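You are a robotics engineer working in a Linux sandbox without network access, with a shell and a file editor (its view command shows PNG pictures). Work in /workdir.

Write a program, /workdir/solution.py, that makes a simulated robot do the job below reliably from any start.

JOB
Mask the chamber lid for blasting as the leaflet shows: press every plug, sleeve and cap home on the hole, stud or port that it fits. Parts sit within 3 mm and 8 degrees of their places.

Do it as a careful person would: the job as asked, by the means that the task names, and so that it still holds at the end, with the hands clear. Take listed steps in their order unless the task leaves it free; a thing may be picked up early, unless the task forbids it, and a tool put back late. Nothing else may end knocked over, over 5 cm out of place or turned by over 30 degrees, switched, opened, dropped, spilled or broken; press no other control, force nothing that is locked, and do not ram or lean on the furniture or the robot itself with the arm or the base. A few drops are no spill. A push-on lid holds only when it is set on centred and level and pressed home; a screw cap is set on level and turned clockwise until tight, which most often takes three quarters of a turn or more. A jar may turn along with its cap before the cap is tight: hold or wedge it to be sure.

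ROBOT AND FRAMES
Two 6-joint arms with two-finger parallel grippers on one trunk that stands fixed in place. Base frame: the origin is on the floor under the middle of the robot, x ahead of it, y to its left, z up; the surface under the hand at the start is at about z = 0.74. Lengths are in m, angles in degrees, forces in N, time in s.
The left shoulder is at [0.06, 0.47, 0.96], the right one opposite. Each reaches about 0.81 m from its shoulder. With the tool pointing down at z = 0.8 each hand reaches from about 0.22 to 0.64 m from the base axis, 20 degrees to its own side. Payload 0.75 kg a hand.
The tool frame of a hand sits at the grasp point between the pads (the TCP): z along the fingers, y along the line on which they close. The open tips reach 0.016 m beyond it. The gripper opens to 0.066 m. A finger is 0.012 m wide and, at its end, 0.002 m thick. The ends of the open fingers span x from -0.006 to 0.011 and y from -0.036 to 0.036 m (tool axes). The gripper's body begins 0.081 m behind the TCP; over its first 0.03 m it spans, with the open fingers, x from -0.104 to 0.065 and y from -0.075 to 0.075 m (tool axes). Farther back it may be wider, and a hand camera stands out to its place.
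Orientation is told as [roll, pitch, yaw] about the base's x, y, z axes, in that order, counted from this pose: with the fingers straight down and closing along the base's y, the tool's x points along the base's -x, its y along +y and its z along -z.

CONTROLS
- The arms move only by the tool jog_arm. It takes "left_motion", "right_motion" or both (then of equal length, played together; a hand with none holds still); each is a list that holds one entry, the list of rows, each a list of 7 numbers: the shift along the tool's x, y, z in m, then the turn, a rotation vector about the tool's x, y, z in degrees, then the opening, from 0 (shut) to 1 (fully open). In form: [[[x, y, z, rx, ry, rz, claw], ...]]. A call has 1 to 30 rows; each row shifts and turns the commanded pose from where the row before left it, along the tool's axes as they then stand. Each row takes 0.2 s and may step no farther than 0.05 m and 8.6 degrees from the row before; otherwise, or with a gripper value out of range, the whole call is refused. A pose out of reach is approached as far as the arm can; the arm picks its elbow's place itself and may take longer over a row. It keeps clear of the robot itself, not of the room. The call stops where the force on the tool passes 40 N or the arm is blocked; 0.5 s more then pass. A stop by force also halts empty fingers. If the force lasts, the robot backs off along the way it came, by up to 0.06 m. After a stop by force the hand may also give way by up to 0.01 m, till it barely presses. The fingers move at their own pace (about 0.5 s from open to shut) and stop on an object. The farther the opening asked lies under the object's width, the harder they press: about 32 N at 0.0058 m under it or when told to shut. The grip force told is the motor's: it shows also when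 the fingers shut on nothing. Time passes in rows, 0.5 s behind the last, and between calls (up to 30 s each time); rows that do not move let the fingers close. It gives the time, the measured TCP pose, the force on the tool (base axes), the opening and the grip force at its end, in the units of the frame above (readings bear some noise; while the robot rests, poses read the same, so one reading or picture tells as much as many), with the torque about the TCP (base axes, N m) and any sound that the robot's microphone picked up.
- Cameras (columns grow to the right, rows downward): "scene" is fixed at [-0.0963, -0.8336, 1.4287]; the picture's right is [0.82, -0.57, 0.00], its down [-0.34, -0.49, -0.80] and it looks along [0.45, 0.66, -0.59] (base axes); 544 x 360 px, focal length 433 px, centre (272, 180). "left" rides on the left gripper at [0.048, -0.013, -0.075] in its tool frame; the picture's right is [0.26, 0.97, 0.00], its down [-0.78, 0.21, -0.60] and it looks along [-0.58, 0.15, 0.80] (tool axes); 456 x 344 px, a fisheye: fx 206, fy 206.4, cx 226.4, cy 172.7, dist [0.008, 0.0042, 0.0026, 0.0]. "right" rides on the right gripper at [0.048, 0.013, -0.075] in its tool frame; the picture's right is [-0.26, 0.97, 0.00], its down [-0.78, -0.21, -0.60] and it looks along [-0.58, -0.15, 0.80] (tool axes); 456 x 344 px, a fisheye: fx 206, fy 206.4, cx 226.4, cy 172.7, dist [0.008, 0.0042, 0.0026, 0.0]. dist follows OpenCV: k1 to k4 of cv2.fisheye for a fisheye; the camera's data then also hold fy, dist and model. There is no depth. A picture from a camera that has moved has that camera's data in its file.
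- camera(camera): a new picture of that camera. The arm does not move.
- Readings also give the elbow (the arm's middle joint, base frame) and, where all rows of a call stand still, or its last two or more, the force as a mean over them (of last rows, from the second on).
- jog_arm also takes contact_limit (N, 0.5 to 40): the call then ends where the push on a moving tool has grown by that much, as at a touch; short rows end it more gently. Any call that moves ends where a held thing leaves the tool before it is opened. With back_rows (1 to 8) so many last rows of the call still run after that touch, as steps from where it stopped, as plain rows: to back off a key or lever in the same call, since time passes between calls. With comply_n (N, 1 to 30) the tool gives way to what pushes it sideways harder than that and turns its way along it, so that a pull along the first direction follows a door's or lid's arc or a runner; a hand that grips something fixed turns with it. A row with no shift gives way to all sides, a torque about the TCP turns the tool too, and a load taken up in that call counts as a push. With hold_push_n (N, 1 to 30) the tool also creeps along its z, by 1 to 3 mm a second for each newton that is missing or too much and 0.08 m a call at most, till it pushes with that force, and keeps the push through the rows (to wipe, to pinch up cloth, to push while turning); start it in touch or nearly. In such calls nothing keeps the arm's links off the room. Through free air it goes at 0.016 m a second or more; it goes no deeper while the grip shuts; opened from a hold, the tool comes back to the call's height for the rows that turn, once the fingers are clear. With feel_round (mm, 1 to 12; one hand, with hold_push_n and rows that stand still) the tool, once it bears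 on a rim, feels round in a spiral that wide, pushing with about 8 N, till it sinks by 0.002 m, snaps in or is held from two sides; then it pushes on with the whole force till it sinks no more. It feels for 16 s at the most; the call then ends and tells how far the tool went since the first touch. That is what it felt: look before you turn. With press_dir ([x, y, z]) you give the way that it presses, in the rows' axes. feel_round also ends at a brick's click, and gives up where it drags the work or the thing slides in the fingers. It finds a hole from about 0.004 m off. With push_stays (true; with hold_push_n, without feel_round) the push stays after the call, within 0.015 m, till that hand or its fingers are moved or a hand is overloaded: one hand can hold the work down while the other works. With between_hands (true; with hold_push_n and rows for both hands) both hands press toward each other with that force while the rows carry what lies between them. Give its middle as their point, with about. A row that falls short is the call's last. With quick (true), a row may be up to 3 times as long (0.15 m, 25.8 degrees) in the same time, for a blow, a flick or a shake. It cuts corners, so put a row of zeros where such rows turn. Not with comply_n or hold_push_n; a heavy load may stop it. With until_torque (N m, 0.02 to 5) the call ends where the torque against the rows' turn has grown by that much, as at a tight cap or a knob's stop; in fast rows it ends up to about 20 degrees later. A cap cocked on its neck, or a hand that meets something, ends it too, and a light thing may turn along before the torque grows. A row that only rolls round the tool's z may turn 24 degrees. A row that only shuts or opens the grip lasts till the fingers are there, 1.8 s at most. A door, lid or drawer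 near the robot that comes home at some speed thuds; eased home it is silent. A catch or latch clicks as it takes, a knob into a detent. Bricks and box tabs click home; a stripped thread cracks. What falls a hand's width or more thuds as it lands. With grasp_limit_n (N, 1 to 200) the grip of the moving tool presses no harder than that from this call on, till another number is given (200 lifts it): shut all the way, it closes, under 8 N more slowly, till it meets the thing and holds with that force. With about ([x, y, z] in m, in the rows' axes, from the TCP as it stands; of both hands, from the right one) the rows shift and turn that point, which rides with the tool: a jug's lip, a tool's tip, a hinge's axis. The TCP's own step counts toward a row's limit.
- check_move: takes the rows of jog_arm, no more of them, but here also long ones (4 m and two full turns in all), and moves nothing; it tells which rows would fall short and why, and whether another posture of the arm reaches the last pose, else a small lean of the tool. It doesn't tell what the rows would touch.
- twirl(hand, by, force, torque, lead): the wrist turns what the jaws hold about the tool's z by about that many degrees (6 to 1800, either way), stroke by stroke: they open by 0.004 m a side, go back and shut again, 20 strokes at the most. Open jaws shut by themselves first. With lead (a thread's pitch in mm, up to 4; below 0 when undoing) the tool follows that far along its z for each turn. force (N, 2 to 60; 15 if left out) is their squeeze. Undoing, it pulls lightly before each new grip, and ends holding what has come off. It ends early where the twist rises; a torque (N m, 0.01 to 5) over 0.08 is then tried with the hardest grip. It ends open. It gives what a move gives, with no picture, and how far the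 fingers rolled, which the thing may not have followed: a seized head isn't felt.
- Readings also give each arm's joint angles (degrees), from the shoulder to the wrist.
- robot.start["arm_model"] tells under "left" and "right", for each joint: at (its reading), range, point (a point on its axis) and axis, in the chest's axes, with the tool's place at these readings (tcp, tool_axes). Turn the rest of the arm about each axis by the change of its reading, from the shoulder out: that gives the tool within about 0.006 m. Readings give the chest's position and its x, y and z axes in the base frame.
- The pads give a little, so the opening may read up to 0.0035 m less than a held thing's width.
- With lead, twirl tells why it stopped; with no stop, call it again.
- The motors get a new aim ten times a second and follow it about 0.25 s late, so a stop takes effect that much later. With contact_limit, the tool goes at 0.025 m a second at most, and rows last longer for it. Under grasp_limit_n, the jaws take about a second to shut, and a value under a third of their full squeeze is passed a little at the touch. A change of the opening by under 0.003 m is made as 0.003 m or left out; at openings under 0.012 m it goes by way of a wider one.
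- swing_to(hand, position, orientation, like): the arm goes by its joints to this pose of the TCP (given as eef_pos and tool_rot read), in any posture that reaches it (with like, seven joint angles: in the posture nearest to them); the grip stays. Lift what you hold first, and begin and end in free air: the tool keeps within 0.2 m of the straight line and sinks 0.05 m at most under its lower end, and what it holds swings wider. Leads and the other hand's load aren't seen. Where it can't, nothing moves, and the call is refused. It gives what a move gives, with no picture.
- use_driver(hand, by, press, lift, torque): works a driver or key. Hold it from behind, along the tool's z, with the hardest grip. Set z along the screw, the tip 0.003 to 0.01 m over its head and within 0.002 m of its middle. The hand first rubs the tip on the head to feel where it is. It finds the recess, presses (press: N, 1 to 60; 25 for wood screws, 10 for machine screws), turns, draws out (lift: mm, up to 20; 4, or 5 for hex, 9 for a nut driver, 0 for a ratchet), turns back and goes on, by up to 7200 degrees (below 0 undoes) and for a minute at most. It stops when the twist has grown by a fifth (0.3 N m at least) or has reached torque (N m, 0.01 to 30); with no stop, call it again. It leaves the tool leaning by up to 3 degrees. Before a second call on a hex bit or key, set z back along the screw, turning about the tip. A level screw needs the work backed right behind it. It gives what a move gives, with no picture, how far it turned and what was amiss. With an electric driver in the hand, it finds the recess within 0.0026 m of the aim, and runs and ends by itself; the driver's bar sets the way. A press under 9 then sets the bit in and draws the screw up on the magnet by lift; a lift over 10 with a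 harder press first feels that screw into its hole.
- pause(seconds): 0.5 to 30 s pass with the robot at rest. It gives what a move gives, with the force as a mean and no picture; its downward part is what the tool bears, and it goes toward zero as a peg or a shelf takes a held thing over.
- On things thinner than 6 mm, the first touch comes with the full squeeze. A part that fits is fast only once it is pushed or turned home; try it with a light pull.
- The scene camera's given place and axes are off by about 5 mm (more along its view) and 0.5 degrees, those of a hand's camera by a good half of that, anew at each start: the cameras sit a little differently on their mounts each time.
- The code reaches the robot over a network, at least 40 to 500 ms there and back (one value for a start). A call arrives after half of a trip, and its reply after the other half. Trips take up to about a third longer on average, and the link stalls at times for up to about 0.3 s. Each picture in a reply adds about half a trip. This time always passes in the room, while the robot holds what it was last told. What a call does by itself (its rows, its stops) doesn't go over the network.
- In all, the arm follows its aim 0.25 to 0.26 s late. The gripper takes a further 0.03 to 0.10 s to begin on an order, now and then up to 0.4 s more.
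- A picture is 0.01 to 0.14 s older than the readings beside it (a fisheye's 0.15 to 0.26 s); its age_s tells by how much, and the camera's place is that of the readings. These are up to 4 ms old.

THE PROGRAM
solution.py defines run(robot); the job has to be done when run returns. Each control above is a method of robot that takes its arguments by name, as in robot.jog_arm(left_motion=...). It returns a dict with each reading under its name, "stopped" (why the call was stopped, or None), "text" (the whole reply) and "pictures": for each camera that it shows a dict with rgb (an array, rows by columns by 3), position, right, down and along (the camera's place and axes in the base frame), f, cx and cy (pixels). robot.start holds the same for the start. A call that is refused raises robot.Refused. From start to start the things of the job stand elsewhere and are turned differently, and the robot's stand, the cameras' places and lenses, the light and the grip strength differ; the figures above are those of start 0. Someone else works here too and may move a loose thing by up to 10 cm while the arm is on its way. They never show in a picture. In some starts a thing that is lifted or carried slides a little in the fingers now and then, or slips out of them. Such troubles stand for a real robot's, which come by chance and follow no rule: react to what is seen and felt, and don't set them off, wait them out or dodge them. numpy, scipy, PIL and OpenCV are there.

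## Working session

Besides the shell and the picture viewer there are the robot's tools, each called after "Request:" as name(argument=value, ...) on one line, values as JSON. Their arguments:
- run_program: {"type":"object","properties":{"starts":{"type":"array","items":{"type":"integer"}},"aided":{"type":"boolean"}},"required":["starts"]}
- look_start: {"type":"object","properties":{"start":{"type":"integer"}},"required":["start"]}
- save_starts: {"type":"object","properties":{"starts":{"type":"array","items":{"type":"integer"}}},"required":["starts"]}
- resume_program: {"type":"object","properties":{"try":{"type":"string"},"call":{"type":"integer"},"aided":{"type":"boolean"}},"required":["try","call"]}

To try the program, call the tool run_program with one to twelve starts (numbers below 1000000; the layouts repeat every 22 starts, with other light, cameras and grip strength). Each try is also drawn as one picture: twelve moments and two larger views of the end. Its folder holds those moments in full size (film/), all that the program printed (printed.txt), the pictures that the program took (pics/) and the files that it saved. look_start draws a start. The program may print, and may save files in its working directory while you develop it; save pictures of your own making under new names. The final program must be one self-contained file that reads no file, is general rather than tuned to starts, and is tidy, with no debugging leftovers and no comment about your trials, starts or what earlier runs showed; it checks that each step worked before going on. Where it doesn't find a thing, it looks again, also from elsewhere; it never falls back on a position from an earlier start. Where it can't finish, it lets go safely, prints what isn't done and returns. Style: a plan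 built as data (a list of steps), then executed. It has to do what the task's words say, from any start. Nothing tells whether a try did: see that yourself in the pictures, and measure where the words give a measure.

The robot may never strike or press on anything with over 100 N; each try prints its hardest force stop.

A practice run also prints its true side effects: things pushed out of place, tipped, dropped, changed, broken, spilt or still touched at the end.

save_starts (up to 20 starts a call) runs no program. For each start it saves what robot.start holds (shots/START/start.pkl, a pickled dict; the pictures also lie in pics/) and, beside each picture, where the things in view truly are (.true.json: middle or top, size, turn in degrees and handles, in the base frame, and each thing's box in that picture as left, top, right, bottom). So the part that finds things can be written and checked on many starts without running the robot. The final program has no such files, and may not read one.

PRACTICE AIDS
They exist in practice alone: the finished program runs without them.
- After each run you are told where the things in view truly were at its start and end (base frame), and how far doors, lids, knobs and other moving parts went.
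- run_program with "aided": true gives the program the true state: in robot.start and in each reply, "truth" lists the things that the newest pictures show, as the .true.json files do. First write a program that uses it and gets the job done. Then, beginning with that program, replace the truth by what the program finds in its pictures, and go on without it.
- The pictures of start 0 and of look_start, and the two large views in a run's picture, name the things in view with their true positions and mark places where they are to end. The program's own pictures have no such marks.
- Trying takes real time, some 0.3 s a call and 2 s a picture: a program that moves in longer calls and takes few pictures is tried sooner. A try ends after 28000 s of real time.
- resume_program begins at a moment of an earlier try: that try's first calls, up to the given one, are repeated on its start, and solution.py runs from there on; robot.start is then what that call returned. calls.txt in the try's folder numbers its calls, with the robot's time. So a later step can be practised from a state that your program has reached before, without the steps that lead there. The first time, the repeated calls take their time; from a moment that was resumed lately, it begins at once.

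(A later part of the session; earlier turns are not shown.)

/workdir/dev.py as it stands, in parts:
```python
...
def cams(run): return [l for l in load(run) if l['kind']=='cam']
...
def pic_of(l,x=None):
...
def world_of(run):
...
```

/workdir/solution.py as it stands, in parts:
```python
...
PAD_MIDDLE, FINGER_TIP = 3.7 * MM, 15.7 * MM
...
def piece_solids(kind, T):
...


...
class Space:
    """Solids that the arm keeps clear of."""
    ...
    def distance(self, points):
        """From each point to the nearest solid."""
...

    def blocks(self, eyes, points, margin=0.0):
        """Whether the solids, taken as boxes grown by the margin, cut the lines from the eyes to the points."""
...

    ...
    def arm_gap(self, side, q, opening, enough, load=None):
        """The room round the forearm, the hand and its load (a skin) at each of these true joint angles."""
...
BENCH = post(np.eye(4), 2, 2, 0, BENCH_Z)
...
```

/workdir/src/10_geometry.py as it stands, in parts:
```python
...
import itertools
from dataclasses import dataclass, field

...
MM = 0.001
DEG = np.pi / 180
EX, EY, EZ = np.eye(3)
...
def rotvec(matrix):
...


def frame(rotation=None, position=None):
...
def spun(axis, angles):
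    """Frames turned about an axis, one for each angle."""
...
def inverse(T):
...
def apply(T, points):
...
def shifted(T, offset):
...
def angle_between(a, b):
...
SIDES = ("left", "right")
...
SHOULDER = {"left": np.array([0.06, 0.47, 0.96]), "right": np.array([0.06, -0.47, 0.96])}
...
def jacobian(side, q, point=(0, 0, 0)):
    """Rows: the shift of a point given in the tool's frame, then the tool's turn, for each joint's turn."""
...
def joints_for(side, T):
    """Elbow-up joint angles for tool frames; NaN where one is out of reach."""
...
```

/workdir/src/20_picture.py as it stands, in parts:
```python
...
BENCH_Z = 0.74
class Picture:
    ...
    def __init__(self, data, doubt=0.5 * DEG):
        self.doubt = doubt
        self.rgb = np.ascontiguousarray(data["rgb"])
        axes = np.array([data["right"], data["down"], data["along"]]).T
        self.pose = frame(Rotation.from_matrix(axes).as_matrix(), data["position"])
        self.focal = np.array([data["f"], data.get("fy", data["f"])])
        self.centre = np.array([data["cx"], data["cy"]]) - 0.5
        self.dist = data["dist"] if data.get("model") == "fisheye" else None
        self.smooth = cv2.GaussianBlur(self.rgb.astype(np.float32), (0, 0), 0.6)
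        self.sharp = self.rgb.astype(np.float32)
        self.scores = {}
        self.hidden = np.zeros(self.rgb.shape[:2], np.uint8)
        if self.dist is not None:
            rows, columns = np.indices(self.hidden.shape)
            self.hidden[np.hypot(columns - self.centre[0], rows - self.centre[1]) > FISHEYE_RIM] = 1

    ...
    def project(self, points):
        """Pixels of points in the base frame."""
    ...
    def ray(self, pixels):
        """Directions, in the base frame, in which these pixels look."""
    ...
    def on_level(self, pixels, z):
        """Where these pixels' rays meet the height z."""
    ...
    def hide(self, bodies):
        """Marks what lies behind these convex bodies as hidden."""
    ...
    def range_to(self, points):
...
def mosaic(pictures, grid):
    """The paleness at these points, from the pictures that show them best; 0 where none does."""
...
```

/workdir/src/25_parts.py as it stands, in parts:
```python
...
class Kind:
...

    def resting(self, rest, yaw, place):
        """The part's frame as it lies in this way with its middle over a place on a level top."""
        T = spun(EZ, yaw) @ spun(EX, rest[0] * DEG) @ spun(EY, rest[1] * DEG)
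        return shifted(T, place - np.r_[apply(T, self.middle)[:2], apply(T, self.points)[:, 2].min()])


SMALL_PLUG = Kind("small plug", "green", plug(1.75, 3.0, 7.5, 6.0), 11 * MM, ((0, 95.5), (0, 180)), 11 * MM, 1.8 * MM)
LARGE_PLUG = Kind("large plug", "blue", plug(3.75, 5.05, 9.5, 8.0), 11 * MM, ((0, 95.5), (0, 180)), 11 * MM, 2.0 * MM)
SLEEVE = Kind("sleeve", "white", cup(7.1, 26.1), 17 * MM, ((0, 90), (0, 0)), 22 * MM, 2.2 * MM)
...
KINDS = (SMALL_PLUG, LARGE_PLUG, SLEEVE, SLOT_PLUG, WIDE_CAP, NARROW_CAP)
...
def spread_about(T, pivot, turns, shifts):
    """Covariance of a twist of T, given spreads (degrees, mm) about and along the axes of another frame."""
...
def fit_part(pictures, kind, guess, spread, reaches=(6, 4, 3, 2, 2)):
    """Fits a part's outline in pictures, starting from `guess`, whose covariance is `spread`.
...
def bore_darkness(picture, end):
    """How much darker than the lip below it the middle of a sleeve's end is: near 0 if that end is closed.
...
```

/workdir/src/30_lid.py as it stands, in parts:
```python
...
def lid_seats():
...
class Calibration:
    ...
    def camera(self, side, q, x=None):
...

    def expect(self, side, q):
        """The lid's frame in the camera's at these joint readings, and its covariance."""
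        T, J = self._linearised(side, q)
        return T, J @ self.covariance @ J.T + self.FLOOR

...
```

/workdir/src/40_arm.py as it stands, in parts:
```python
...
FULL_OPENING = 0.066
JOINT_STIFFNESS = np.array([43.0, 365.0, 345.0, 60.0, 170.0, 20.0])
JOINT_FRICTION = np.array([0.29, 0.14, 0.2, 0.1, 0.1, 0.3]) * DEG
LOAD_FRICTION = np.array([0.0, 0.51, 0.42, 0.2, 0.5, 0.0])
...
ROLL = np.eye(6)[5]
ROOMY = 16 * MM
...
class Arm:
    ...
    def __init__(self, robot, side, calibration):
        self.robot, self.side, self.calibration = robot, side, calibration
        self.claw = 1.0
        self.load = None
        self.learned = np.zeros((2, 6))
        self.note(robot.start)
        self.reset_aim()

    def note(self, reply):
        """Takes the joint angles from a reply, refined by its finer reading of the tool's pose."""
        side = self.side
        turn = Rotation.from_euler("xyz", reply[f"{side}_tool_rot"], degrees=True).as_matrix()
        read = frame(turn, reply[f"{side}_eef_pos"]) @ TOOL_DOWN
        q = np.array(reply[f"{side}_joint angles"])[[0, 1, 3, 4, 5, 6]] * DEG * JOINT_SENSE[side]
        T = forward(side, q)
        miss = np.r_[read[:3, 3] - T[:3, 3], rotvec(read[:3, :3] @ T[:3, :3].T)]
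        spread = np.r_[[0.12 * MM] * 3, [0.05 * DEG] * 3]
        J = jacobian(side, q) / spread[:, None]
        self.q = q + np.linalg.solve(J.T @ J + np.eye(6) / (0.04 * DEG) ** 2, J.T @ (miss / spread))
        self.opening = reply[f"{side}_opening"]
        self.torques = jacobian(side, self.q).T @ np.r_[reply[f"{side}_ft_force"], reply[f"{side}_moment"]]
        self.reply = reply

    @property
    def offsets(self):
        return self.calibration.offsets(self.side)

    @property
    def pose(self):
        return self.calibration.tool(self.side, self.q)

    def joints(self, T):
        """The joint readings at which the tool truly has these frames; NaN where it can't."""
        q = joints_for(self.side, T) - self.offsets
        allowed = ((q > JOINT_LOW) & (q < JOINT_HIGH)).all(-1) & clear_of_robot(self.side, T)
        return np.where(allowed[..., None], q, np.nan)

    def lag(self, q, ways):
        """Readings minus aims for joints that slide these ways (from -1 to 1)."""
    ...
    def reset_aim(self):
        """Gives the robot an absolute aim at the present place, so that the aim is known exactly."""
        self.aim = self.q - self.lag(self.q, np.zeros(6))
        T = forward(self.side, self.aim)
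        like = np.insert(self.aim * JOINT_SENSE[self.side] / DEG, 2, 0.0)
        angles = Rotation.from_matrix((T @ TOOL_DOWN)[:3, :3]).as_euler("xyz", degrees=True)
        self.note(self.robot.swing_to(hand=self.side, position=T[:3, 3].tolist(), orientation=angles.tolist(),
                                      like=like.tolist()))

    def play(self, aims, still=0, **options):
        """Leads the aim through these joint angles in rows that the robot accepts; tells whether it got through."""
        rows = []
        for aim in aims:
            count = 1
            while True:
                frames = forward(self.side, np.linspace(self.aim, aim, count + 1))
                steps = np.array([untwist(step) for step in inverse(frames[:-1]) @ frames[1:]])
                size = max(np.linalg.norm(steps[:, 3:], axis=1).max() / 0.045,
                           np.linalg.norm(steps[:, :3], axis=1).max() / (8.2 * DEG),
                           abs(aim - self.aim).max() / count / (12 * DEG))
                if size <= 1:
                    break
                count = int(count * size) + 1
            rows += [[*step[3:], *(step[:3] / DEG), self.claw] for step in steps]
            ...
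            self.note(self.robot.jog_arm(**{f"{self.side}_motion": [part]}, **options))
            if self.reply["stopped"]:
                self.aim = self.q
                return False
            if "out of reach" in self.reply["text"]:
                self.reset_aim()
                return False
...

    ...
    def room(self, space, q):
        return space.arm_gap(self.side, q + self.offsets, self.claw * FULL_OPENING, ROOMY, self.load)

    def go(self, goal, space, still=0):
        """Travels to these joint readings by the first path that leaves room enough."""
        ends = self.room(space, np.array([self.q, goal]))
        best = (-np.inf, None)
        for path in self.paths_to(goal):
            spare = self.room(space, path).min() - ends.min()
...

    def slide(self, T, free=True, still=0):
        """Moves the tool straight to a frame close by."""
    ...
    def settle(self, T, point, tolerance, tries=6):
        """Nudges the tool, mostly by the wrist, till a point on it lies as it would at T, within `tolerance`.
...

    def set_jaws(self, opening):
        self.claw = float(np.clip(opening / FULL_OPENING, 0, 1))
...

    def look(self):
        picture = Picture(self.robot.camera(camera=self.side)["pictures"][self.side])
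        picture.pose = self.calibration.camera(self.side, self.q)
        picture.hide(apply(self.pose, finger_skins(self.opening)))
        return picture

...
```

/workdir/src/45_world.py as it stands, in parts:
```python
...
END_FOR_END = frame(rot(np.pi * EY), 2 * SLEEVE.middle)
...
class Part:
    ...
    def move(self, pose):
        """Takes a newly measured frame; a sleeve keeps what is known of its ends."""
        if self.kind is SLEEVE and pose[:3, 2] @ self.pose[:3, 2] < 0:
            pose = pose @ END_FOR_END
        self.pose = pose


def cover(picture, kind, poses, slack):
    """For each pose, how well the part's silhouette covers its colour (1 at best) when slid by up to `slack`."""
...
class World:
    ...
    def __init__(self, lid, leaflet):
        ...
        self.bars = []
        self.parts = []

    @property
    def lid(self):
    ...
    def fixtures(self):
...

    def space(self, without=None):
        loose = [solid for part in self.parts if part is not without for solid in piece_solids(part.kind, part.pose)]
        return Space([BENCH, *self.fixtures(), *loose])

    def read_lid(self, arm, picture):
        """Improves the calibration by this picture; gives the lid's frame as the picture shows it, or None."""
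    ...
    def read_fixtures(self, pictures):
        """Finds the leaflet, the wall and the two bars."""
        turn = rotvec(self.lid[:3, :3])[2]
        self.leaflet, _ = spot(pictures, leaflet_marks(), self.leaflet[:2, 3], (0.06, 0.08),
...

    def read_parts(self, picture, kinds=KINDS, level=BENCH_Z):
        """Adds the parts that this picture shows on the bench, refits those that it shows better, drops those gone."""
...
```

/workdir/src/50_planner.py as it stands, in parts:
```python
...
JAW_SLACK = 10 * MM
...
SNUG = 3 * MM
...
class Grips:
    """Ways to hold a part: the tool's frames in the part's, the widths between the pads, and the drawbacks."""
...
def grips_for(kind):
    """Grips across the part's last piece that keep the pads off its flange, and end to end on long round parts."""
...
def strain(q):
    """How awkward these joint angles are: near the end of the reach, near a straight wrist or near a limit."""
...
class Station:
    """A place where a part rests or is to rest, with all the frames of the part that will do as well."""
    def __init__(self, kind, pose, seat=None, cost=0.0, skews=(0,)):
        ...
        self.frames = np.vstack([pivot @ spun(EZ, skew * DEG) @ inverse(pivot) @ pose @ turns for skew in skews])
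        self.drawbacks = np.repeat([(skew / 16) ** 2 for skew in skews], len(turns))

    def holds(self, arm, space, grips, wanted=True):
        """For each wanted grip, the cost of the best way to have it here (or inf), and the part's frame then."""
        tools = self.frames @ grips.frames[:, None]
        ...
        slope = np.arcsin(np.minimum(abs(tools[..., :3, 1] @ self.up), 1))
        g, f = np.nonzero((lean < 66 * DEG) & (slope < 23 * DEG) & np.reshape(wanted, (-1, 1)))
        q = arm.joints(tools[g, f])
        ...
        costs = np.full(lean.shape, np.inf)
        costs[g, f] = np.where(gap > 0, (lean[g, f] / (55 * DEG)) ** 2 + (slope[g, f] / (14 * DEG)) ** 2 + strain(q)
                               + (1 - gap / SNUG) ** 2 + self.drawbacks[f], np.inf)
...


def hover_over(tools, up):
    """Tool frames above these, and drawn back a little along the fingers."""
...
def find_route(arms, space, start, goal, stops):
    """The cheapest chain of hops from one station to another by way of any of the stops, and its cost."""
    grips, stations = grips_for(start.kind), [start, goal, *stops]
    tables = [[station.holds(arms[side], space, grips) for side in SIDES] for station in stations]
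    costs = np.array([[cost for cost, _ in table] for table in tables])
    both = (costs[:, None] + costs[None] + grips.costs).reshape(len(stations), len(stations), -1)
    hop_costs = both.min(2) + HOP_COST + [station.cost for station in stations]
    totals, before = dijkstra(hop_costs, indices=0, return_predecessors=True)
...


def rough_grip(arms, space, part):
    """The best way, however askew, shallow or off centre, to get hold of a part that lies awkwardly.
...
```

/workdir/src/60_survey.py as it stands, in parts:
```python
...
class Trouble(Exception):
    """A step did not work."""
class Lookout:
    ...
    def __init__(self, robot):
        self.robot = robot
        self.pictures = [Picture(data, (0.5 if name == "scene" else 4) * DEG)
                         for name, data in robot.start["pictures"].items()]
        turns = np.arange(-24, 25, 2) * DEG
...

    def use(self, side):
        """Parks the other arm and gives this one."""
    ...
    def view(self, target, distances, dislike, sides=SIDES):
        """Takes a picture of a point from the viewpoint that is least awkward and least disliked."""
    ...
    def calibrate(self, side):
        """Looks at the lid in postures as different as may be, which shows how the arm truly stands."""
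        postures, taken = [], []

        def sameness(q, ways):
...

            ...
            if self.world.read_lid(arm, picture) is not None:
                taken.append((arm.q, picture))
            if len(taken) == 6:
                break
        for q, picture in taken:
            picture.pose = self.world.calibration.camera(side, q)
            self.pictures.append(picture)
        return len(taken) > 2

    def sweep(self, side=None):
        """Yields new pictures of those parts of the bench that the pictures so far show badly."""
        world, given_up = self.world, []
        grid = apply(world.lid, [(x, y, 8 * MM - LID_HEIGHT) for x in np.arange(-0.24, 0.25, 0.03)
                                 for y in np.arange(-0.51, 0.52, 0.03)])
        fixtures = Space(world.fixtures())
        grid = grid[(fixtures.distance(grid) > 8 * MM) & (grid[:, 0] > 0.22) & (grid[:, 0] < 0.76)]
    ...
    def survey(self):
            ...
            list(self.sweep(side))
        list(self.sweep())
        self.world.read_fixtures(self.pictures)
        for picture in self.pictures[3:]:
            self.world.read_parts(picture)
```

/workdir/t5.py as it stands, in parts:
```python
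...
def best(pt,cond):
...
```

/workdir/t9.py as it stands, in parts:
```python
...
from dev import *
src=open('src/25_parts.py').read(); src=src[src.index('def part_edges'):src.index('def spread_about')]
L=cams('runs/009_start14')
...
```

```bash
cd /workdir
python - <<'EOF'
def sub(f,*pairs):
    s=open(f).read()
    for a,b in pairs:
        assert a in s,(f,a)
        s=s.replace(a,b)
    open(f,'w').write(s)
sub('src/10_geometry.py',('from dataclasses import dataclass, field','from dataclasses import dataclass, replace'))
sub('src/25_parts.py',('''    def resting(self, rest, yaw, place):''','''    @property
    def proud(self):
        """The same kind without the stem that a hole hides."""
        return replace(self, pieces=self.pieces[-2:])

    def resting(self, rest, yaw, place):'''))
sub('src/30_lid.py',('''    def expect(self, side, q):''','''    def pin(self):
        """Keeps the lid where it is now thought to be, so that all else can be mapped against it."""
        self.start[:4] = self.x[:4]
        self.prior[:4, :4] *= 1e4

    def expect(self, side, q):'''))
sub('src/40_arm.py',
('''        self.load = None
''','''        self.load = None
        self.snaps = 0
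'''),
('''        self.reply = reply
''','''        self.snaps += any("heard" in line and "snap" in line for line in reply["text"].splitlines())
        self.reply = reply
'''),
('''            if self.reply["stopped"]:
                self.aim = self.q
                return False
            if "out of reach" in self.reply["text"]:
''','''            if self.reply["stopped"] or "out of reach" in self.reply["text"]:
'''),
('''        self.note(self.robot.swing_to(hand=self.side, position=T[:3, 3].tolist(), orientation=angles.tolist(),
                                      like=like.tolist()))
''','''        try:
            self.note(self.robot.swing_to(hand=self.side, position=T[:3, 3].tolist(), orientation=angles.tolist(),
                                          like=like.tolist()))
        except self.robot.Refused:
            self.aim = self.q
'''),
('''        return space.arm_gap(self.side, q + self.offsets, self.claw * FULL_OPENING, ROOMY, self.load)''',
'''        opening, load = (self.opening, self.load.skin) if self.load else (self.claw * FULL_OPENING, None)
        return space.arm_gap(self.side, q + self.offsets, opening, ROOMY, load)'''),
('''    def set_jaws(self, opening):''','''    def push(self, point, force):
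        """Leads the aim so that what the tool bears at this point comes near this force, with no side load."""
        aim = self.aim + 0.8 * (self.torques - jacobian(self.side, self.q, point)[:3].T @ force) / PRESS_STIFFNESS
        return self.play([aim + DEG * ROLL, aim], 1)

    def relax(self):
        return self.play([self.q - self.lag(self.q, np.zeros(6))], 1)

    def set_jaws(self, opening):'''),
('''JOINT_FRICTION =''','''PRESS_STIFFNESS = np.array([60.0, 245.0, 245.0, 40.0, 100.0, 30.0])
JOINT_FRICTION ='''),
('''        picture.pose = self.calibration.camera(self.side, self.q)
''','''        picture.taken = self.side, self.q
        picture.pose = self.calibration.camera(*picture.taken)
'''),
('''        """Travels to these joint readings by the first path that leaves room enough."""
''','''        """Travels to these joint readings by the first path that leaves room enough."""
        if not np.isfinite(goal).all():
            return False
'''))
sub('src/20_picture.py',('''        self.doubt = doubt
''','''        self.doubt, self.taken = doubt, None
'''))
sub('src/45_world.py',
('''        if self.kind is SLEEVE and pose[:3, 2] @ self.pose[:3, 2] < 0:
            pose = pose @ END_FOR_END
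        self.pose = pose
''','''        alike = pose[:3, 2] @ self.pose[:3, 2]
        self.pose = pose @ END_FOR_END if self.kind is SLEEVE and alike < 0 else pose
        self.hollow *= abs(alike) > 0.8
'''),
('''        self.parts = []
''','''        self.parts = []
        self.mat = np.zeros((0, 3))
'''),
('''    def space(self, without=None):
        loose = [solid for part in self.parts if part is not without for solid in piece_solids(part.kind, part.pose)]
        return Space([BENCH, *self.fixtures(), *loose])
''','''    def things(self, without=None):
        loose = [solid for part in self.parts if part is not without for solid in piece_solids(part.kind, part.pose)]
        return self.fixtures() + loose

    def space(self, without=None):
        return Space([BENCH, *self.things(without)])

    def free_spots(self, without=None):
        """Roomy places on the mat: one handy for each arm, and one that both arms reach."""
        room = np.minimum(Space(self.things(without)).distance(self.mat + 6 * MM * EZ), 0.08)
        room -= 0.03 * np.linalg.norm(self.mat - self.lid[:3, 3], axis=1)
        reach = np.array([np.linalg.norm((self.mat - SHOULDER[side])[:, :2], axis=1) for side in SIDES])
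        return [self.mat[np.argmax(room - drawback)]
                for drawback in (*(0.15 * abs(reach - 0.44)), 0.6 * np.maximum(reach.max(0) - 0.54, 0))]
'''),
('''        """Finds the leaflet, the wall and the two bars."""
''','''        """Finds the mat, the leaflet, the wall and the two bars."""
        grid = apply(self.lid, np.moveaxis(np.mgrid[-0.3:0.2:0.01, -0.5:0.5:0.01, 0:1], 0, -1)[:, :, 0]) * [1, 1, 0]
        mat = (mosaic(pictures, grid + BENCH_Z * EZ) < -0.3).astype(np.uint8)
        mat = cv2.erode(cv2.morphologyEx(cv2.medianBlur(mat, 3), cv2.MORPH_CLOSE, np.ones((9, 9))), np.ones((11, 11)))
        self.mat = grid[mat > 0] + BENCH_Z * EZ
'''))
sub('src/50_planner.py',
('''    def holds(self, arm, space, grips, wanted=True):
        """For each wanted grip, the cost of the best way to have it here (or inf), and the part's frame then."""''',
'''    def holds(self, arm, space, grips, squeeze=0.0):
        """For each grip, the cost of the best way to have it here (or inf), and the part's frame then.

        The hand's margins may be cut into by `squeeze`.
        """'''),
(''' & (slope < 23 * DEG) & np.reshape(wanted, (-1, 1)))''',''' & (slope < 23 * DEG))'''),
('np.where(gap > 0, (lean','np.where(gap > -squeeze, (lean'),
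('''        self.drawbacks = np.repeat([(skew / 16) ** 2 for skew in skews], len(turns))
''','''        self.drawbacks = np.repeat([(skew / 16) ** 2 for skew in skews], len(turns))
        self.tables = None
'''),
('''    """The cheapest chain of hops from one station to another by way of any of the stops, and its cost."""
    grips, stations = grips_for(start.kind), [start, goal, *stops]
    tables = [[station.holds(arms[side], space, grips) for side in SIDES] for station in stations]
''','''    """The cheapest chain of hops from one station to another by way of any of the stops, and its cost."""
    grips, stations = grips_for(start.kind), [start, goal, *stops]
    for station in stations:
        station.tables = station.tables or [station.holds(arms[side], space, grips) for side in SIDES]
    tables = [station.tables for station in stations]
'''))
sub('src/60_survey.py',
('''        postures, taken = [], []
''','''        postures, taken = [], 0
'''),
('''                taken.append((arm.q, picture))
            if len(taken) == 6:
                break
        for q, picture in taken:
            picture.pose = self.world.calibration.camera(side, q)
            self.pictures.append(picture)
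        return len(taken) > 2
''','''                self.pictures.append(picture)
                taken += 1
            if taken == 6:
                break
        for picture in self.pictures[3:]:
            picture.pose = self.world.calibration.camera(*picture.taken)
        if taken < 3:
            raise Trouble(f"the {side} hand's camera does not find the lid")
'''),
('''        list(self.sweep())
        self.world.read_fixtures''','''        list(self.sweep())
        self.world.calibration.pin()
        self.world.read_fixtures'''))
s=open('src/60_survey.py').read()
s+='''
    def review(self, place):
        """Looks at a place on the bench afresh, and forgets the doubtful parts that don't show there."""
        _, picture = self.view(place, (0.18, 0.23, 0.29), lambda q, ways: 3 * (1 - ways[:, 2]) + self.chance.random(len(q)))
        if picture:
            self.world.read_parts(picture)
        self.world.parts = [part for part in self.world.parts if np.isfinite(part.distance)]

    def search(self, kind):
        """Looks for a part of this kind over the whole bench, then on the lid."""
        self.pictures = []
        for picture in self.sweep():
            self.world.read_parts(picture)
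            if any(part.kind is kind for part in self.world.parts):
                return
        raise Trouble(f"no loose {kind.name} is to be seen")

    def check_ends(self, sleeve):
        """Looks at a lying sleeve's ends in turn till it is clear which of them is open."""
        for sense in (1, -1, 1, -1):
            if abs(sleeve.hollow) > 1.5:
                break
            inward = sense * sleeve.pose[:3, 2]
            _, picture = self.view(sleeve.middle, (0.14, 0.18),
                                   lambda q, ways: 8 * (1 + ways @ inward) + self.chance.random(len(q)))
            if not picture:
                continue
            self.refit(sleeve, [picture])
            for sign, end in ((1, sleeve.pose), (-1, sleeve.pose @ END_FOR_END)):
                darkness = bore_darkness(picture, end)
                if darkness is not None and not self.world.space(sleeve).blocks(picture.pose[:3, 3], end[:3, 3], 2 * MM):
                    sleeve.hollow += sign * (2 if darkness > 0.22 else -1 if darkness < 0.08 else 0)
        if sleeve.hollow < 0:
            sleeve.pose, sleeve.hollow = sleeve.pose @ END_FOR_END, -sleeve.hollow

    def refit(self, part, pictures):
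        """Measures a part anew in close pictures; gives the turn about the upright and the shift that this makes."""
        kind = part.kind.proud if part.hole else part.kind
        spread = spread_about(part.pose, frame(None, part.middle), (1.5, 1.5, 10), (5, 5, 1))
        start = part.pose
        if len(pictures) == 1:
            (_, centre), = cover(pictures[0], kind, [start], 10 * MM)
            middle = apply(start, kind.middle)
            start = shifted(start, pictures[0].on_level(centre, middle[2]) - middle)
        pose, share = max((fit_part(pictures, kind, guess, spread, (7, 5, 3, 2, 2)) for guess in (part.pose, start)),
                          key=lambda fit: fit[1])
        if share < 0.55 or cover(pictures[-1], kind, [pose], 0)[0][0] < 0.45:
            part.distance, part.hole = np.inf, None
            raise Trouble(f"a {kind.name} is not as it was seen")
        change = spun(EZ, rotvec(pose[:3, :3] @ part.pose[:3, :3].T)[2])
        change = shifted(change, apply(pose, kind.hold * EZ) - apply(change @ part.pose, kind.hold * EZ))
        part.pose = change @ part.pose
        return change
'''
s=s.replace('''        self.robot = robot
''','''        self.robot = robot
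        self.chance = np.random.default_rng(0)
''')
open('src/60_survey.py','w').write(s)
EOF
cat > src/70_hands.py <<'EOF'


# ---------------------------------------------------------------- handling the parts

PADS = frame(None, [PAD_MIDDLE, 0, 11 * MM])
EMPTY = 3 * MM
PRESS_FORCES = (8, 12, 16, 20, 24, 27, 30, 32, 33)


@dataclass
class Load:
    """A part in the hand. `held` is its frame in the tool's, `stance` the tool's frame over the spot it came from."""
    part: Part
    held: np.ndarray
    stance: np.ndarray

    @property
    def skin(self):
        (x, y, z), (dx, dy, dz) = self.part.kind.middle, self.part.kind.half
        return apply(self.held, skin(np.array([[z + s * dz, x - dx, x + dx, y - dy, y + dy] for s in (1, -1)])))


def fit_held(picture, kind, tool, held):
    """Fits a part between the pads, near `held` or else wherever it may have slid; gives its frame in the tool's."""
    pads, guess = tool @ PADS, tool @ held
    fits = [fit_part([picture], kind, guess, spread_about(guess, pads, (2, 6, 2), (1.5, 0.4, 1.5)))]
    if fits[0][1] < 0.75:
        poses = pads @ spun(EY, np.arange(-60, 61, 10) * DEG) @ inverse(pads) @ guess
        for (_, centre), pose in sorted(zip(cover(picture, kind, poses, 10 * MM), poses), key=lambda item: -item[0][0])[:3]:
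            middle = apply(pose, kind.middle)
            slid = picture.pose[:3, 3] + picture.ray(centre) * picture.range_to(middle) - middle
            pose = shifted(pose, slid - (slid @ tool[:3, 1]) * tool[:3, 1])
            pose, share = fit_part([picture], kind, pose, spread_about(pose, pads, (4, 8, 4), (4, 0.6, 4)))
            fits.append((pose, share - 0.05))
    pose, share = max(fits, key=lambda fit: fit[1])
    return inverse(tool) @ pose, share


class Hands(Lookout):
    """Picks parts up, puts them down and presses them home."""

    def travel(self, arm, tool, without=None):
        if not arm.go(arm.joints(tool), self.world.space(without), still=1):
            raise Trouble("the hand did not get there")

    def take(self, part, side, tool, opening):
        """Picks a part up. `tool` is the tool's frame for that as the part was last seen."""
        world, arm, pictures = self.world, self.use(side), []
        arm.claw = opening / FULL_OPENING
        self.travel(arm, hover_over(tool, EZ))
        for height in (10 * MM, 0):
            pictures.append(arm.look())
            if height:
                world.read_lid(arm, pictures[0])
            change = self.refit(part, pictures)
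            if np.linalg.norm(change[:3, :3] - np.eye(3)) > 0.35 or np.linalg.norm((change @ tool - tool)[:3, 3]) > 14 * MM:
                raise Trouble(f"a {part.kind.name} has moved")
            tool = change @ tool
            if height:
                part.distance = 0.0
                world.read_parts(pictures[0])
                part.distance = 0.2
                q = joints_for(side, tool)
                if not np.isfinite(q).all() or world.space(part).arm_gap(side, q[None], opening, SNUG)[0] < -4 * MM:
                    raise Trouble(f"there is no room at a {part.kind.name}")
            if not arm.slide(shifted(tool, height * EZ), still=1):
                raise Trouble(f"the hand did not get down to a {part.kind.name}")
        arm.settle(tool, PADS[:3, 3], np.eye(3) / MM)
        closed = arm.pose
        arm.set_jaws(0)
        if arm.opening < EMPTY:
            arm.set_jaws(opening)
            part.distance, part.hole = np.inf, None
            raise Trouble(f"the jaws missed a {part.kind.name}")
        foot = np.r_[part.middle[:2], apply(part.pose, part.kind.points)[:, 2].min()]
        arm.load = Load(part, inverse(closed) @ part.pose, shifted(closed, -foot))
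        world.parts = [other for other in world.parts if other is not part]
        part.hole = None
        arm.slide(hover_over(tool, EZ), still=1)
        self.check_hold(arm)
        return arm

    def check_hold(self, arm):
        if arm.opening < EMPTY:
            raise Trouble(f"a {arm.load.part.kind.name} slipped out")

    def measure_load(self, arm):
        """Finds how the part sits between the pads, if need be over free mat, where it shows best."""
        load = arm.load
        for attempt in range(3):
            self.check_hold(arm)
            picture = arm.look()
            held, share = fit_held(picture, load.part.kind, arm.pose, load.held)
            behind = picture.on_level(picture.project(apply(arm.pose @ held, load.part.kind.middle)), BENCH_Z)
            if share > 0.75 - 0.07 * attempt and (attempt or Space(self.world.things()).distance(behind) > 0.025):
                load.held = held
                return
            self.travel(arm, shifted(self.over_free_spot(arm, 3 * attempt), 0.05 * EZ))
        raise Trouble(f"a {load.part.kind.name} does not show well in the hand")

    def over_free_spot(self, arm, whim=0.0):
        """A frame of the tool in which it stands over free mat as it stood when it took its load."""
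        turned = spun(EZ, np.arange(0, 360, 10) * DEG) @ arm.load.stance
        tools = np.vstack([shifted(turned, place) for place in self.world.free_spots()])
        q = arm.joints(tools)
        good = np.flatnonzero(abs(arm.joints(shifted(tools, 0.05 * EZ)) - q).max(1) < 45 * DEG)
        if not len(good):
            raise Trouble("no free spot is within reach")
        q = q[good]
        gap = Space(self.world.things()).arm_gap(arm.side, q + arm.offsets, arm.opening + JAW_SLACK, ROOMY)
        costs = strain(q) + 6 * (1 - gap / ROOMY) ** 2 + 0.3 * np.linalg.norm(q - arm.q, axis=1)
        return tools[good[np.argmin(costs + whim * self.chance.random(len(q)))]]

    def put_down(self, arm, tool, sure=True):
        """Sets the load on the bench with the tool in this frame."""
        part = arm.load.part
        self.travel(arm, hover_over(tool, EZ))
        arm.slide(shifted(tool, 5 * MM * EZ))
        arm.slide(shifted(tool, (-0.5 if sure else 1.5) * MM * EZ), False, 1)
        self.check_hold(arm)
        part.pose, part.distance = arm.pose @ arm.load.held, 0.3 if sure else np.inf
        part.pose[2, 3] -= apply(part.pose, part.kind.points)[:, 2].min() - BENCH_Z
        self.let_go(arm, EZ)
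        self.world.parts.append(part)

    def put_aside(self, arm):
        """Lays the load on free mat, and looks how it has come to lie."""
        part = arm.load.part
        self.put_down(arm, self.over_free_spot(arm), sure=False)
        part.hollow = 0.0
        self.review(part.middle)

    def let_go(self, arm, up):
        arm.relax()
        arm.set_jaws(arm.opening + JAW_SLACK + 1 * MM)
        arm.load = None
        arm.slide(hover_over(arm.pose, up), still=1)

    def placing(self, arm, station):
        """The part's frame in which the hand, holding it as it does, brings it best to this station."""
        grip = Grips(inverse(arm.load.held)[None], np.array([arm.opening + 1.3 * MM]), np.zeros(1))
        costs, frames = station.holds(arm, self.world.space(), grip, 2 * MM)
        if not np.isfinite(costs[0]):
            raise Trouble(f"the {station.kind.name} sits awkwardly in the hand")
        return frames[0]

    def line_up(self, arm, station):
        """Brings the load to just above a seat's mouth, by sight; gives the part's frame when it will be home."""
        world, load, kind = self.world, arm.load, station.kind
        home = self.placing(arm, station)
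        on_lid = inverse(world.lid) @ home
        self.travel(arm, hover_over(home @ inverse(load.held), station.up))
        tip = kind.points[:, 2].min() * EZ
        for height in (8 * MM, 2 * MM):
            self.check_hold(arm)
            picture = arm.look()
            if kind is not SLEEVE:
                held, share = fit_held(picture, kind, arm.pose, load.held)
                if share > 0.6 and np.linalg.norm(apply(held, tip) - apply(load.held, tip)) > 2.5 * MM:
                    load.held = held
            picture.hide([apply(arm.pose @ load.held, piece) for piece in kind.pieces])
            lid = world.read_lid(arm, picture)
            home = (world.lid if lid is None else lid) @ on_lid
            tool = shifted(home @ inverse(load.held), (kind.entry + height) * station.up)
            if not arm.slide(tool, still=1):
                raise Trouble(f"the hand did not get down to the {station.seat.name}")
        arm.settle(tool, apply(load.held, tip), (np.eye(3) - 0.7 * np.outer(station.up, station.up)) / (0.5 * MM))
        return home

    def enter(self, arm, home):
        """Lowers the load into or onto its seat as far as it goes easily; tells whether it found its way in."""
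        load, up = arm.load, home[:3, 2]
        kind, tool = load.part.kind, home @ inverse(load.held)

        def depth():
            return kind.entry - (inverse(home) @ arm.pose @ load.held)[2, 3]

        snaps = arm.snaps
        arm.slide(shifted(tool, (kind.entry - 5 * MM) * up), False, 1)
        for force in (5, 8):
            if depth() < 2.5 * MM and arm.snaps == snaps:
                arm.push(apply(load.held, kind.hold * EZ), force * up)
        if arm.snaps > snaps:
            return True
        if depth() < 2.5 * MM:
            return False
        if depth() < kind.entry - 2 * MM:
            arm.slide(tool, False, 1)
        return True

    def press(self, arm, point, up, snaps):
        """Pushes ever harder till a snap is heard beyond this count of them."""
        for force in PRESS_FORCES:
            if arm.snaps > snaps or not arm.push(point, force * up):
                break
        return arm.snaps > snaps

    def insert(self, arm, station):
        """Presses the load home on its own seat, or stands it in a hole that is wider than its own."""
        load, seat, kind = arm.load, station.seat, station.kind
        for _ in range(3):
            home = self.line_up(arm, station)
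            snaps = arm.snaps
            if self.enter(arm, home):
                break
            arm.slide(hover_over(home @ inverse(load.held), station.up))
            self.travel(arm, shifted(self.over_free_spot(arm), 0.05 * EZ))
            self.measure_load(arm)
        else:
            raise Trouble(f"the {kind.name} does not go in at the {seat.name}")
        self.check_hold(arm)
        if seat.kind is kind:
            seat.filled = self.press(arm, apply(load.held, kind.hold * EZ), station.up, snaps)
        if not seat.filled:
            load.part.pose, load.part.hole = home, seat
            self.world.parts.append(load.part)
        self.let_go(arm, station.up)
EOF
cat > src/80_job.py <<'EOF'


# ---------------------------------------------------------------- the job

SKEWS = (0, -12, 12, -24, 24)
FAIR_ROUTE, POOR_ROUTE = 6.0, 14.0
TRIES_PER_SEAT = 14


class Job(Hands):
    """The steps of the plan."""

    def station_of(self, part):
        if part.hole:
            return Station(part.kind, part.pose, part.hole)
        return Station(part.kind, part.pose, skews=SKEWS if part.kind.half[0] < part.kind.half[2] else (0,))

    def bench_stops(self, kind):
        """Stations on free mat where a part can be laid or stood for a new grip."""
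        stops = []
        for place, (rank, rest) in itertools.product(self.world.free_spots(), enumerate(kind.rests)):
            if rank == 0 or rest == (0, 0):
                turns = (0,) if kind.round and rest == (0, 0) else range(0, 360, 30)
                stops += [Station(kind, kind.resting(rest, turn * DEG, place), cost=0.5 + rank) for turn in turns]
        return stops

    def best_route(self, seat):
        """The part that is easiest to bring to this seat, the hops for that, and their cost."""
        world, kind = self.world, seat.kind
        taken = [part.hole for part in world.parts]
        goal = Station(kind, world.lid @ seat.home, seat)
        stops = [Station(kind, world.lid @ hole.home, hole) for hole in world.seats
                 if kind is SMALL_PLUG and hole.kind is LARGE_PLUG and not hole.filled and hole not in taken]
        starts = {part: self.station_of(part) for part in world.parts if part.kind is kind}
        for more_stops in (list, lambda: self.bench_stops(kind)):
            stops += more_stops()
            options = [(part, *find_route(self.arms, world.space(part), start, goal, stops)) for part, start in starts.items()]
            part, route, cost = min(options, key=lambda option: min(option[2], 99) + 2 * option[0].failures)
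            if cost < FAIR_ROUTE:
                break
        return part, route, cost

    def fetch(self, part):
        """Moves a part that lies awkwardly to free mat."""
        cost, side, tool, opening = rough_grip(self.arms, self.world.space(part), part)
        if side is None:
            raise Trouble(f"a {part.kind.name} can't be got at")
        self.put_aside(self.take(part, side, tool, opening))

    def advance(self, seat):
        """Takes one part one hop nearer to this seat."""
        world, kind = self.world, seat.kind
        if not any(part.kind is kind for part in world.parts):
            self.search(kind)
        for part in world.parts:
            if part.kind is kind is SLEEVE and not part.hollow and abs(part.pose[2, 2]) < 0.5:
                self.check_ends(part)
        part, route, cost = self.best_route(seat)
        part.failures += 1
        if cost > POOR_ROUTE or part.failures % 3 == 0:
            return self.fetch(part)
        hop = route[0]
        arm = self.take(part, hop.side, hop.pose @ hop.grip, hop.width + JAW_SLACK)
        centred = inverse(hop.grip)
        arm.load.held = shifted(centred, (apply(arm.load.held, kind.hold * EZ) - apply(centred, kind.hold * EZ)) * [1, 0, 1])
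        self.measure_load(arm)
        if hop.target.seat:
            self.insert(arm, hop.target)
        else:
            self.put_down(arm, self.placing(arm, hop.target) @ inverse(arm.load.held))
        part.failures = 0

    def recover(self):
        """After a trouble: empties the hands and looks again wherever a part is in doubt."""
        world = self.world
        for arm in self.arms.values():
            if arm.load and arm.opening > EMPTY:
                self.put_aside(arm)
            elif arm.load:
                arm.load = None
                self.review(np.r_[arm.pose[:2, 3], BENCH_Z])
        for part in [part for part in world.parts if np.isinf(part.distance)][:1]:
            self.review(part.middle)

    def persist(self, action, done, tries):
        """Repeats an action till `done` says so, recovering from troubles on the way."""
        troubled = False
        for _ in range(tries):
            try:
                if troubled:
                    self.recover()
                troubled = False
                if done():
                    return
                action()
            except Trouble:
                troubled = True

    def gather(self):
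        """Brings out the parts that would be hard to get at once the lid is masked."""

    def mask(self, name):
        seat = next(seat for seat in self.world.seats if seat.name == name)
        self.persist(lambda: self.advance(seat), lambda: seat.filled, TRIES_PER_SEAT)

    def park(self):
        self.use(None) if False else [self.use(side) for side in SIDES]


PLAN = [("survey",), ("gather",), *(("mask", seat.name) for seat in lid_seats()), ("park",)]


def run(robot):
    job = Job(robot)
    for step, *details in PLAN:
        getattr(job, step)(*details)
    print("Not masked:", [seat.name for seat in job.world.seats if not seat.filled])
EOF
cat > exjob.py <<'EOF'

import pickle, time, traceback
SAID=[]; STATE={}
def say(*a): SAID.append(' '.join(str(x) for x in a))
def r1(x,s=MM): return np.round(np.asarray(x)/s,1).tolist()
class Rec:
    def __init__(s,robot):
        s.robot=robot; s.start=robot.start; s.Refused=robot.Refused; s.log=[]; s.last=robot.start; s.arms={}; s.tag=''
    def __getattr__(s,name):
        def call(**k):
            try: r=getattr(s.robot,name)(**k)
            except s.Refused as e: say('   REFUSED',name,str(e)[:150]); raise
            if name=='camera':
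                c=k['camera']; pic=dict(r['pictures'][c])
                s.log.append(dict(kind='cam',h=c,tag=s.tag,pic=pic,r={a:b for a,b in s.last.items() if a not in('pictures','truth','text','arm_model')},q={h:a.q.copy() for h,a in s.arms.items()},x=next(iter(s.arms.values())).calibration.x.copy() if s.arms else None))
            else:
                s.last=r; h=k.get('hand') or ('left' if 'left_motion' in k else 'right')
                s.log.append(dict(kind=name,h=h,tag=s.tag,k=k,aim=s.arms[h].aim.copy() if s.arms else None,r={a:b for a,b in r.items() if a not in('pictures','truth')}))
                if r['stopped']: say('   STOPPED',len(s.log),s.tag,r['stopped'])
                if 'out of reach' in r['text']: say('   REACH',len(s.log),s.tag,[l for l in r['text'].split('\n') if 'out of reach' in l][0][:140])
                for l in r['text'].split('\n'):
                    if 'heard' in l and l.strip()!='heard: snap': say('   HEARD',len(s.log),s.tag,l)
            return r
        return call
def wrap(owner,name,after=None,before=None,tag=True):
    f=owner[name] if isinstance(owner,dict) else getattr(owner,name)
    def g(*a,**k):
        rb=STATE['rb']; old=rb.tag
        if tag: rb.tag=name
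        pre=before(*a,**k) if before else None
        try: r=f(*a,**k)
        finally: rb.tag=old
        if after: after(r,pre,*a,**k)
        return r
    owner.__setitem__(name,g) if isinstance(owner,dict) else setattr(owner,name,g)
def N(): return len(STATE['rb'].log)
def lidxy(p): return r1(apply(inverse(STATE['job'].world.lid),p)[:2])
def snap(tag):
    w=STATE['job'].world; STATE.setdefault('worlds',[]).append(dict(n=N(),tag=tag,x=w.calibration.x.copy(),leaflet=w.leaflet,wall=w.wall,bars=list(w.bars),mat=w.mat,filled=[s.filled for s in w.seats],parts=[(p.kind.name,p.pose,p.distance) for p in w.parts]))
def hopdesc(h):
    T=h.pose@h.grip; return '%s b%d l%d w%d>%s'%(h.side[0],round(np.arctan2(-h.grip[0,2],-h.grip[2,2])/DEG),np.arccos(-T[2,2])/DEG,h.width/MM,'bench' if not h.target.seat else 'seat' if h.target.seat.kind is h.target.kind else 'hole')
def instrument():
    G=globals()
    def trouble(s,m): Exception.__init__(s,m); say('  !! TROUBLE',N(),STATE['rb'].tag,m)
    Trouble.__init__=trouble
    def init(r,pre,job,robot): STATE['job']=job; robot.arms=job.arms
    wrap(Lookout,'__init__',init)
    wrap(Job,'survey',lambda r,p,j:(snap('survey'),say('survey',N(),[sum(p.kind is k for p in j.world.parts) for k in KINDS],len(j.world.bars),len(j.world.wall),len(j.world.mat))))
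    wrap(Job,'mask',lambda r,p,j,n:None,lambda j,n:say('==',n,N(),'t',STATE['rb'].last['clock']))
    wrap(Job,'best_route',lambda r,p,j,s:(snap('route'),say(' route',N(),lidxy(r[0].middle),'%.1f'%r[2],[hopdesc(h) for h in r[1]],'%.0fs'%(time.process_time()-p))),lambda j,s:time.process_time())
    wrap(Job,'fetch',None,lambda j,p:(snap('fetch'),say(' fetch',N(),p.kind.colour,lidxy(p.middle))))
    wrap(G,'rough_grip',lambda r,p,*a:say('  rough %.1f'%r[0],r[1],r[2] is not None and 'lean %d slope %d open %d'%(np.arccos(-r[2][2,2])/DEG,np.arcsin(r[2][2,1])/DEG,r[3]/MM)))
    wrap(G,'fit_part',lambda r,p,*a,**k:STATE.setdefault('shares',[]).append(round(float(r[1]),2)),tag=False)
    wrap(Job,'refit',lambda r,p,j,part,pics:say('  refit',N(),max(STATE['shares'][-2:]),r1(part.middle-p),round(rotvec(r[:3,:3])[2]/DEG)),lambda j,part,pics:part.middle,tag=False)
    wrap(Job,'take',lambda r,p,*a:say('  took',N(),r1(r.opening)))
    def fh(r,p,pic,kind,tool,held):
        tip=kind.points[:,2].min()*EZ; STATE['rb'].log[-1]['held']=(kind.name,held,r[0]); say('  held',N(),'%.2f'%r[1],'tip',r1(apply(r[0],tip)-apply(held,tip)),'turn',r1(np.cross(held[:3,2],r[0][:3,2]),DEG))
    wrap(G,'fit_held',fh,tag=False)
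    wrap(G,'bore_darkness',lambda r,p,*a:r is not None and say('  bore',N(),round(r,2)),tag=False)
    def st(arm):
        home=STATE['home']; k=arm.load.part.kind; tip=k.points[:,2].min()*EZ; E=inverse(home)@arm.pose@arm.load.held
        return '%s tilt %.0f F %s'%(r1(apply(E,tip)-tip),angle_between(E[:3,2],EZ)/DEG,np.round(np.array(arm.reply[arm.side+'_ft_force'])@home[:3,:3]).astype(int).tolist())
    def lined(r,p,j,arm,station):
        STATE['home']=r; say('  lined',N(),st(arm),'lean %d'%(np.arccos(-arm.pose[2,2])/DEG),'lid',r1(r[:3,3]-station.pose[:3,3]))
    wrap(Job,'line_up',lined)
    wrap(Job,'enter',lambda r,p,j,arm,home:say('  enter',N(),r,st(arm)))
    wrap(Job,'press',lambda r,p,j,arm,*a:say('  press',N(),'SNAP' if r else 'NO SNAP',st(arm) if arm.load else ''))
    for n in('put_down','put_aside','review','search','check_ends','recover','gather'): wrap(Job,n,None,lambda *a,n=n,**k:say('  '+n,N()))
    for n in('measure_load','let_go','insert'): wrap(Job,n)
    if 'more' in G: more()
real_run=run
def run(robot):
    rb=STATE['rb']=Rec(robot); np.set_printoptions(linewidth=200,suppress=True); instrument()
    try: real_run(rb)
    except BaseException: say(traceback.format_exc()); raise
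    finally:
        if 'job' in STATE: say('END',N(),'t',rb.last['clock'],'cpu %.0f'%time.process_time(),'unfilled',[s.name for s in STATE['job'].world.seats if not s.filled]); snap('end')
        pickle.dump(rb.log,open('log.pkl','wb')); pickle.dump(STATE.get('worlds'),open('worlds.pkl','wb')); open('say.txt','w').write('\n'.join(SAID)+'\n')
EOF
cat > mk.sh <<'EOF'
#!/bin/sh
cd /workdir; cat src/*.py exjob.py $1 > solution.py; python -c "import ast;ast.parse(open('solution.py').read())" && python -m pyflakes solution.py 2>/dev/null; wc -l solution.py
EOF
chmod +x mk.sh; ./mk.sh; python - <<'EOF'
import sys; sys.path.insert(0,'/workdir')
from dev import *
w=world_of('runs/021_start20'); w.read_fixtures([pic_of(l,w.calibration.x) for l in cams('runs/021_start20')]); print(len(w.mat),apply(inverse(w.lid),w.mat).min(0),apply(inverse(w.lid),w.mat).max(0),apply(inverse(w.lid),w.free_spots()))
EOF
```

```text
1940 solution.py
2049 [-0.17       -0.5        -0.03355333] [ 0.19        0.49       -0.03355333] [[-0.17        0.11       -0.03355333]
 [-0.06       -0.45       -0.03355333]
 [-0.17       -0.01       -0.03355333]]
```

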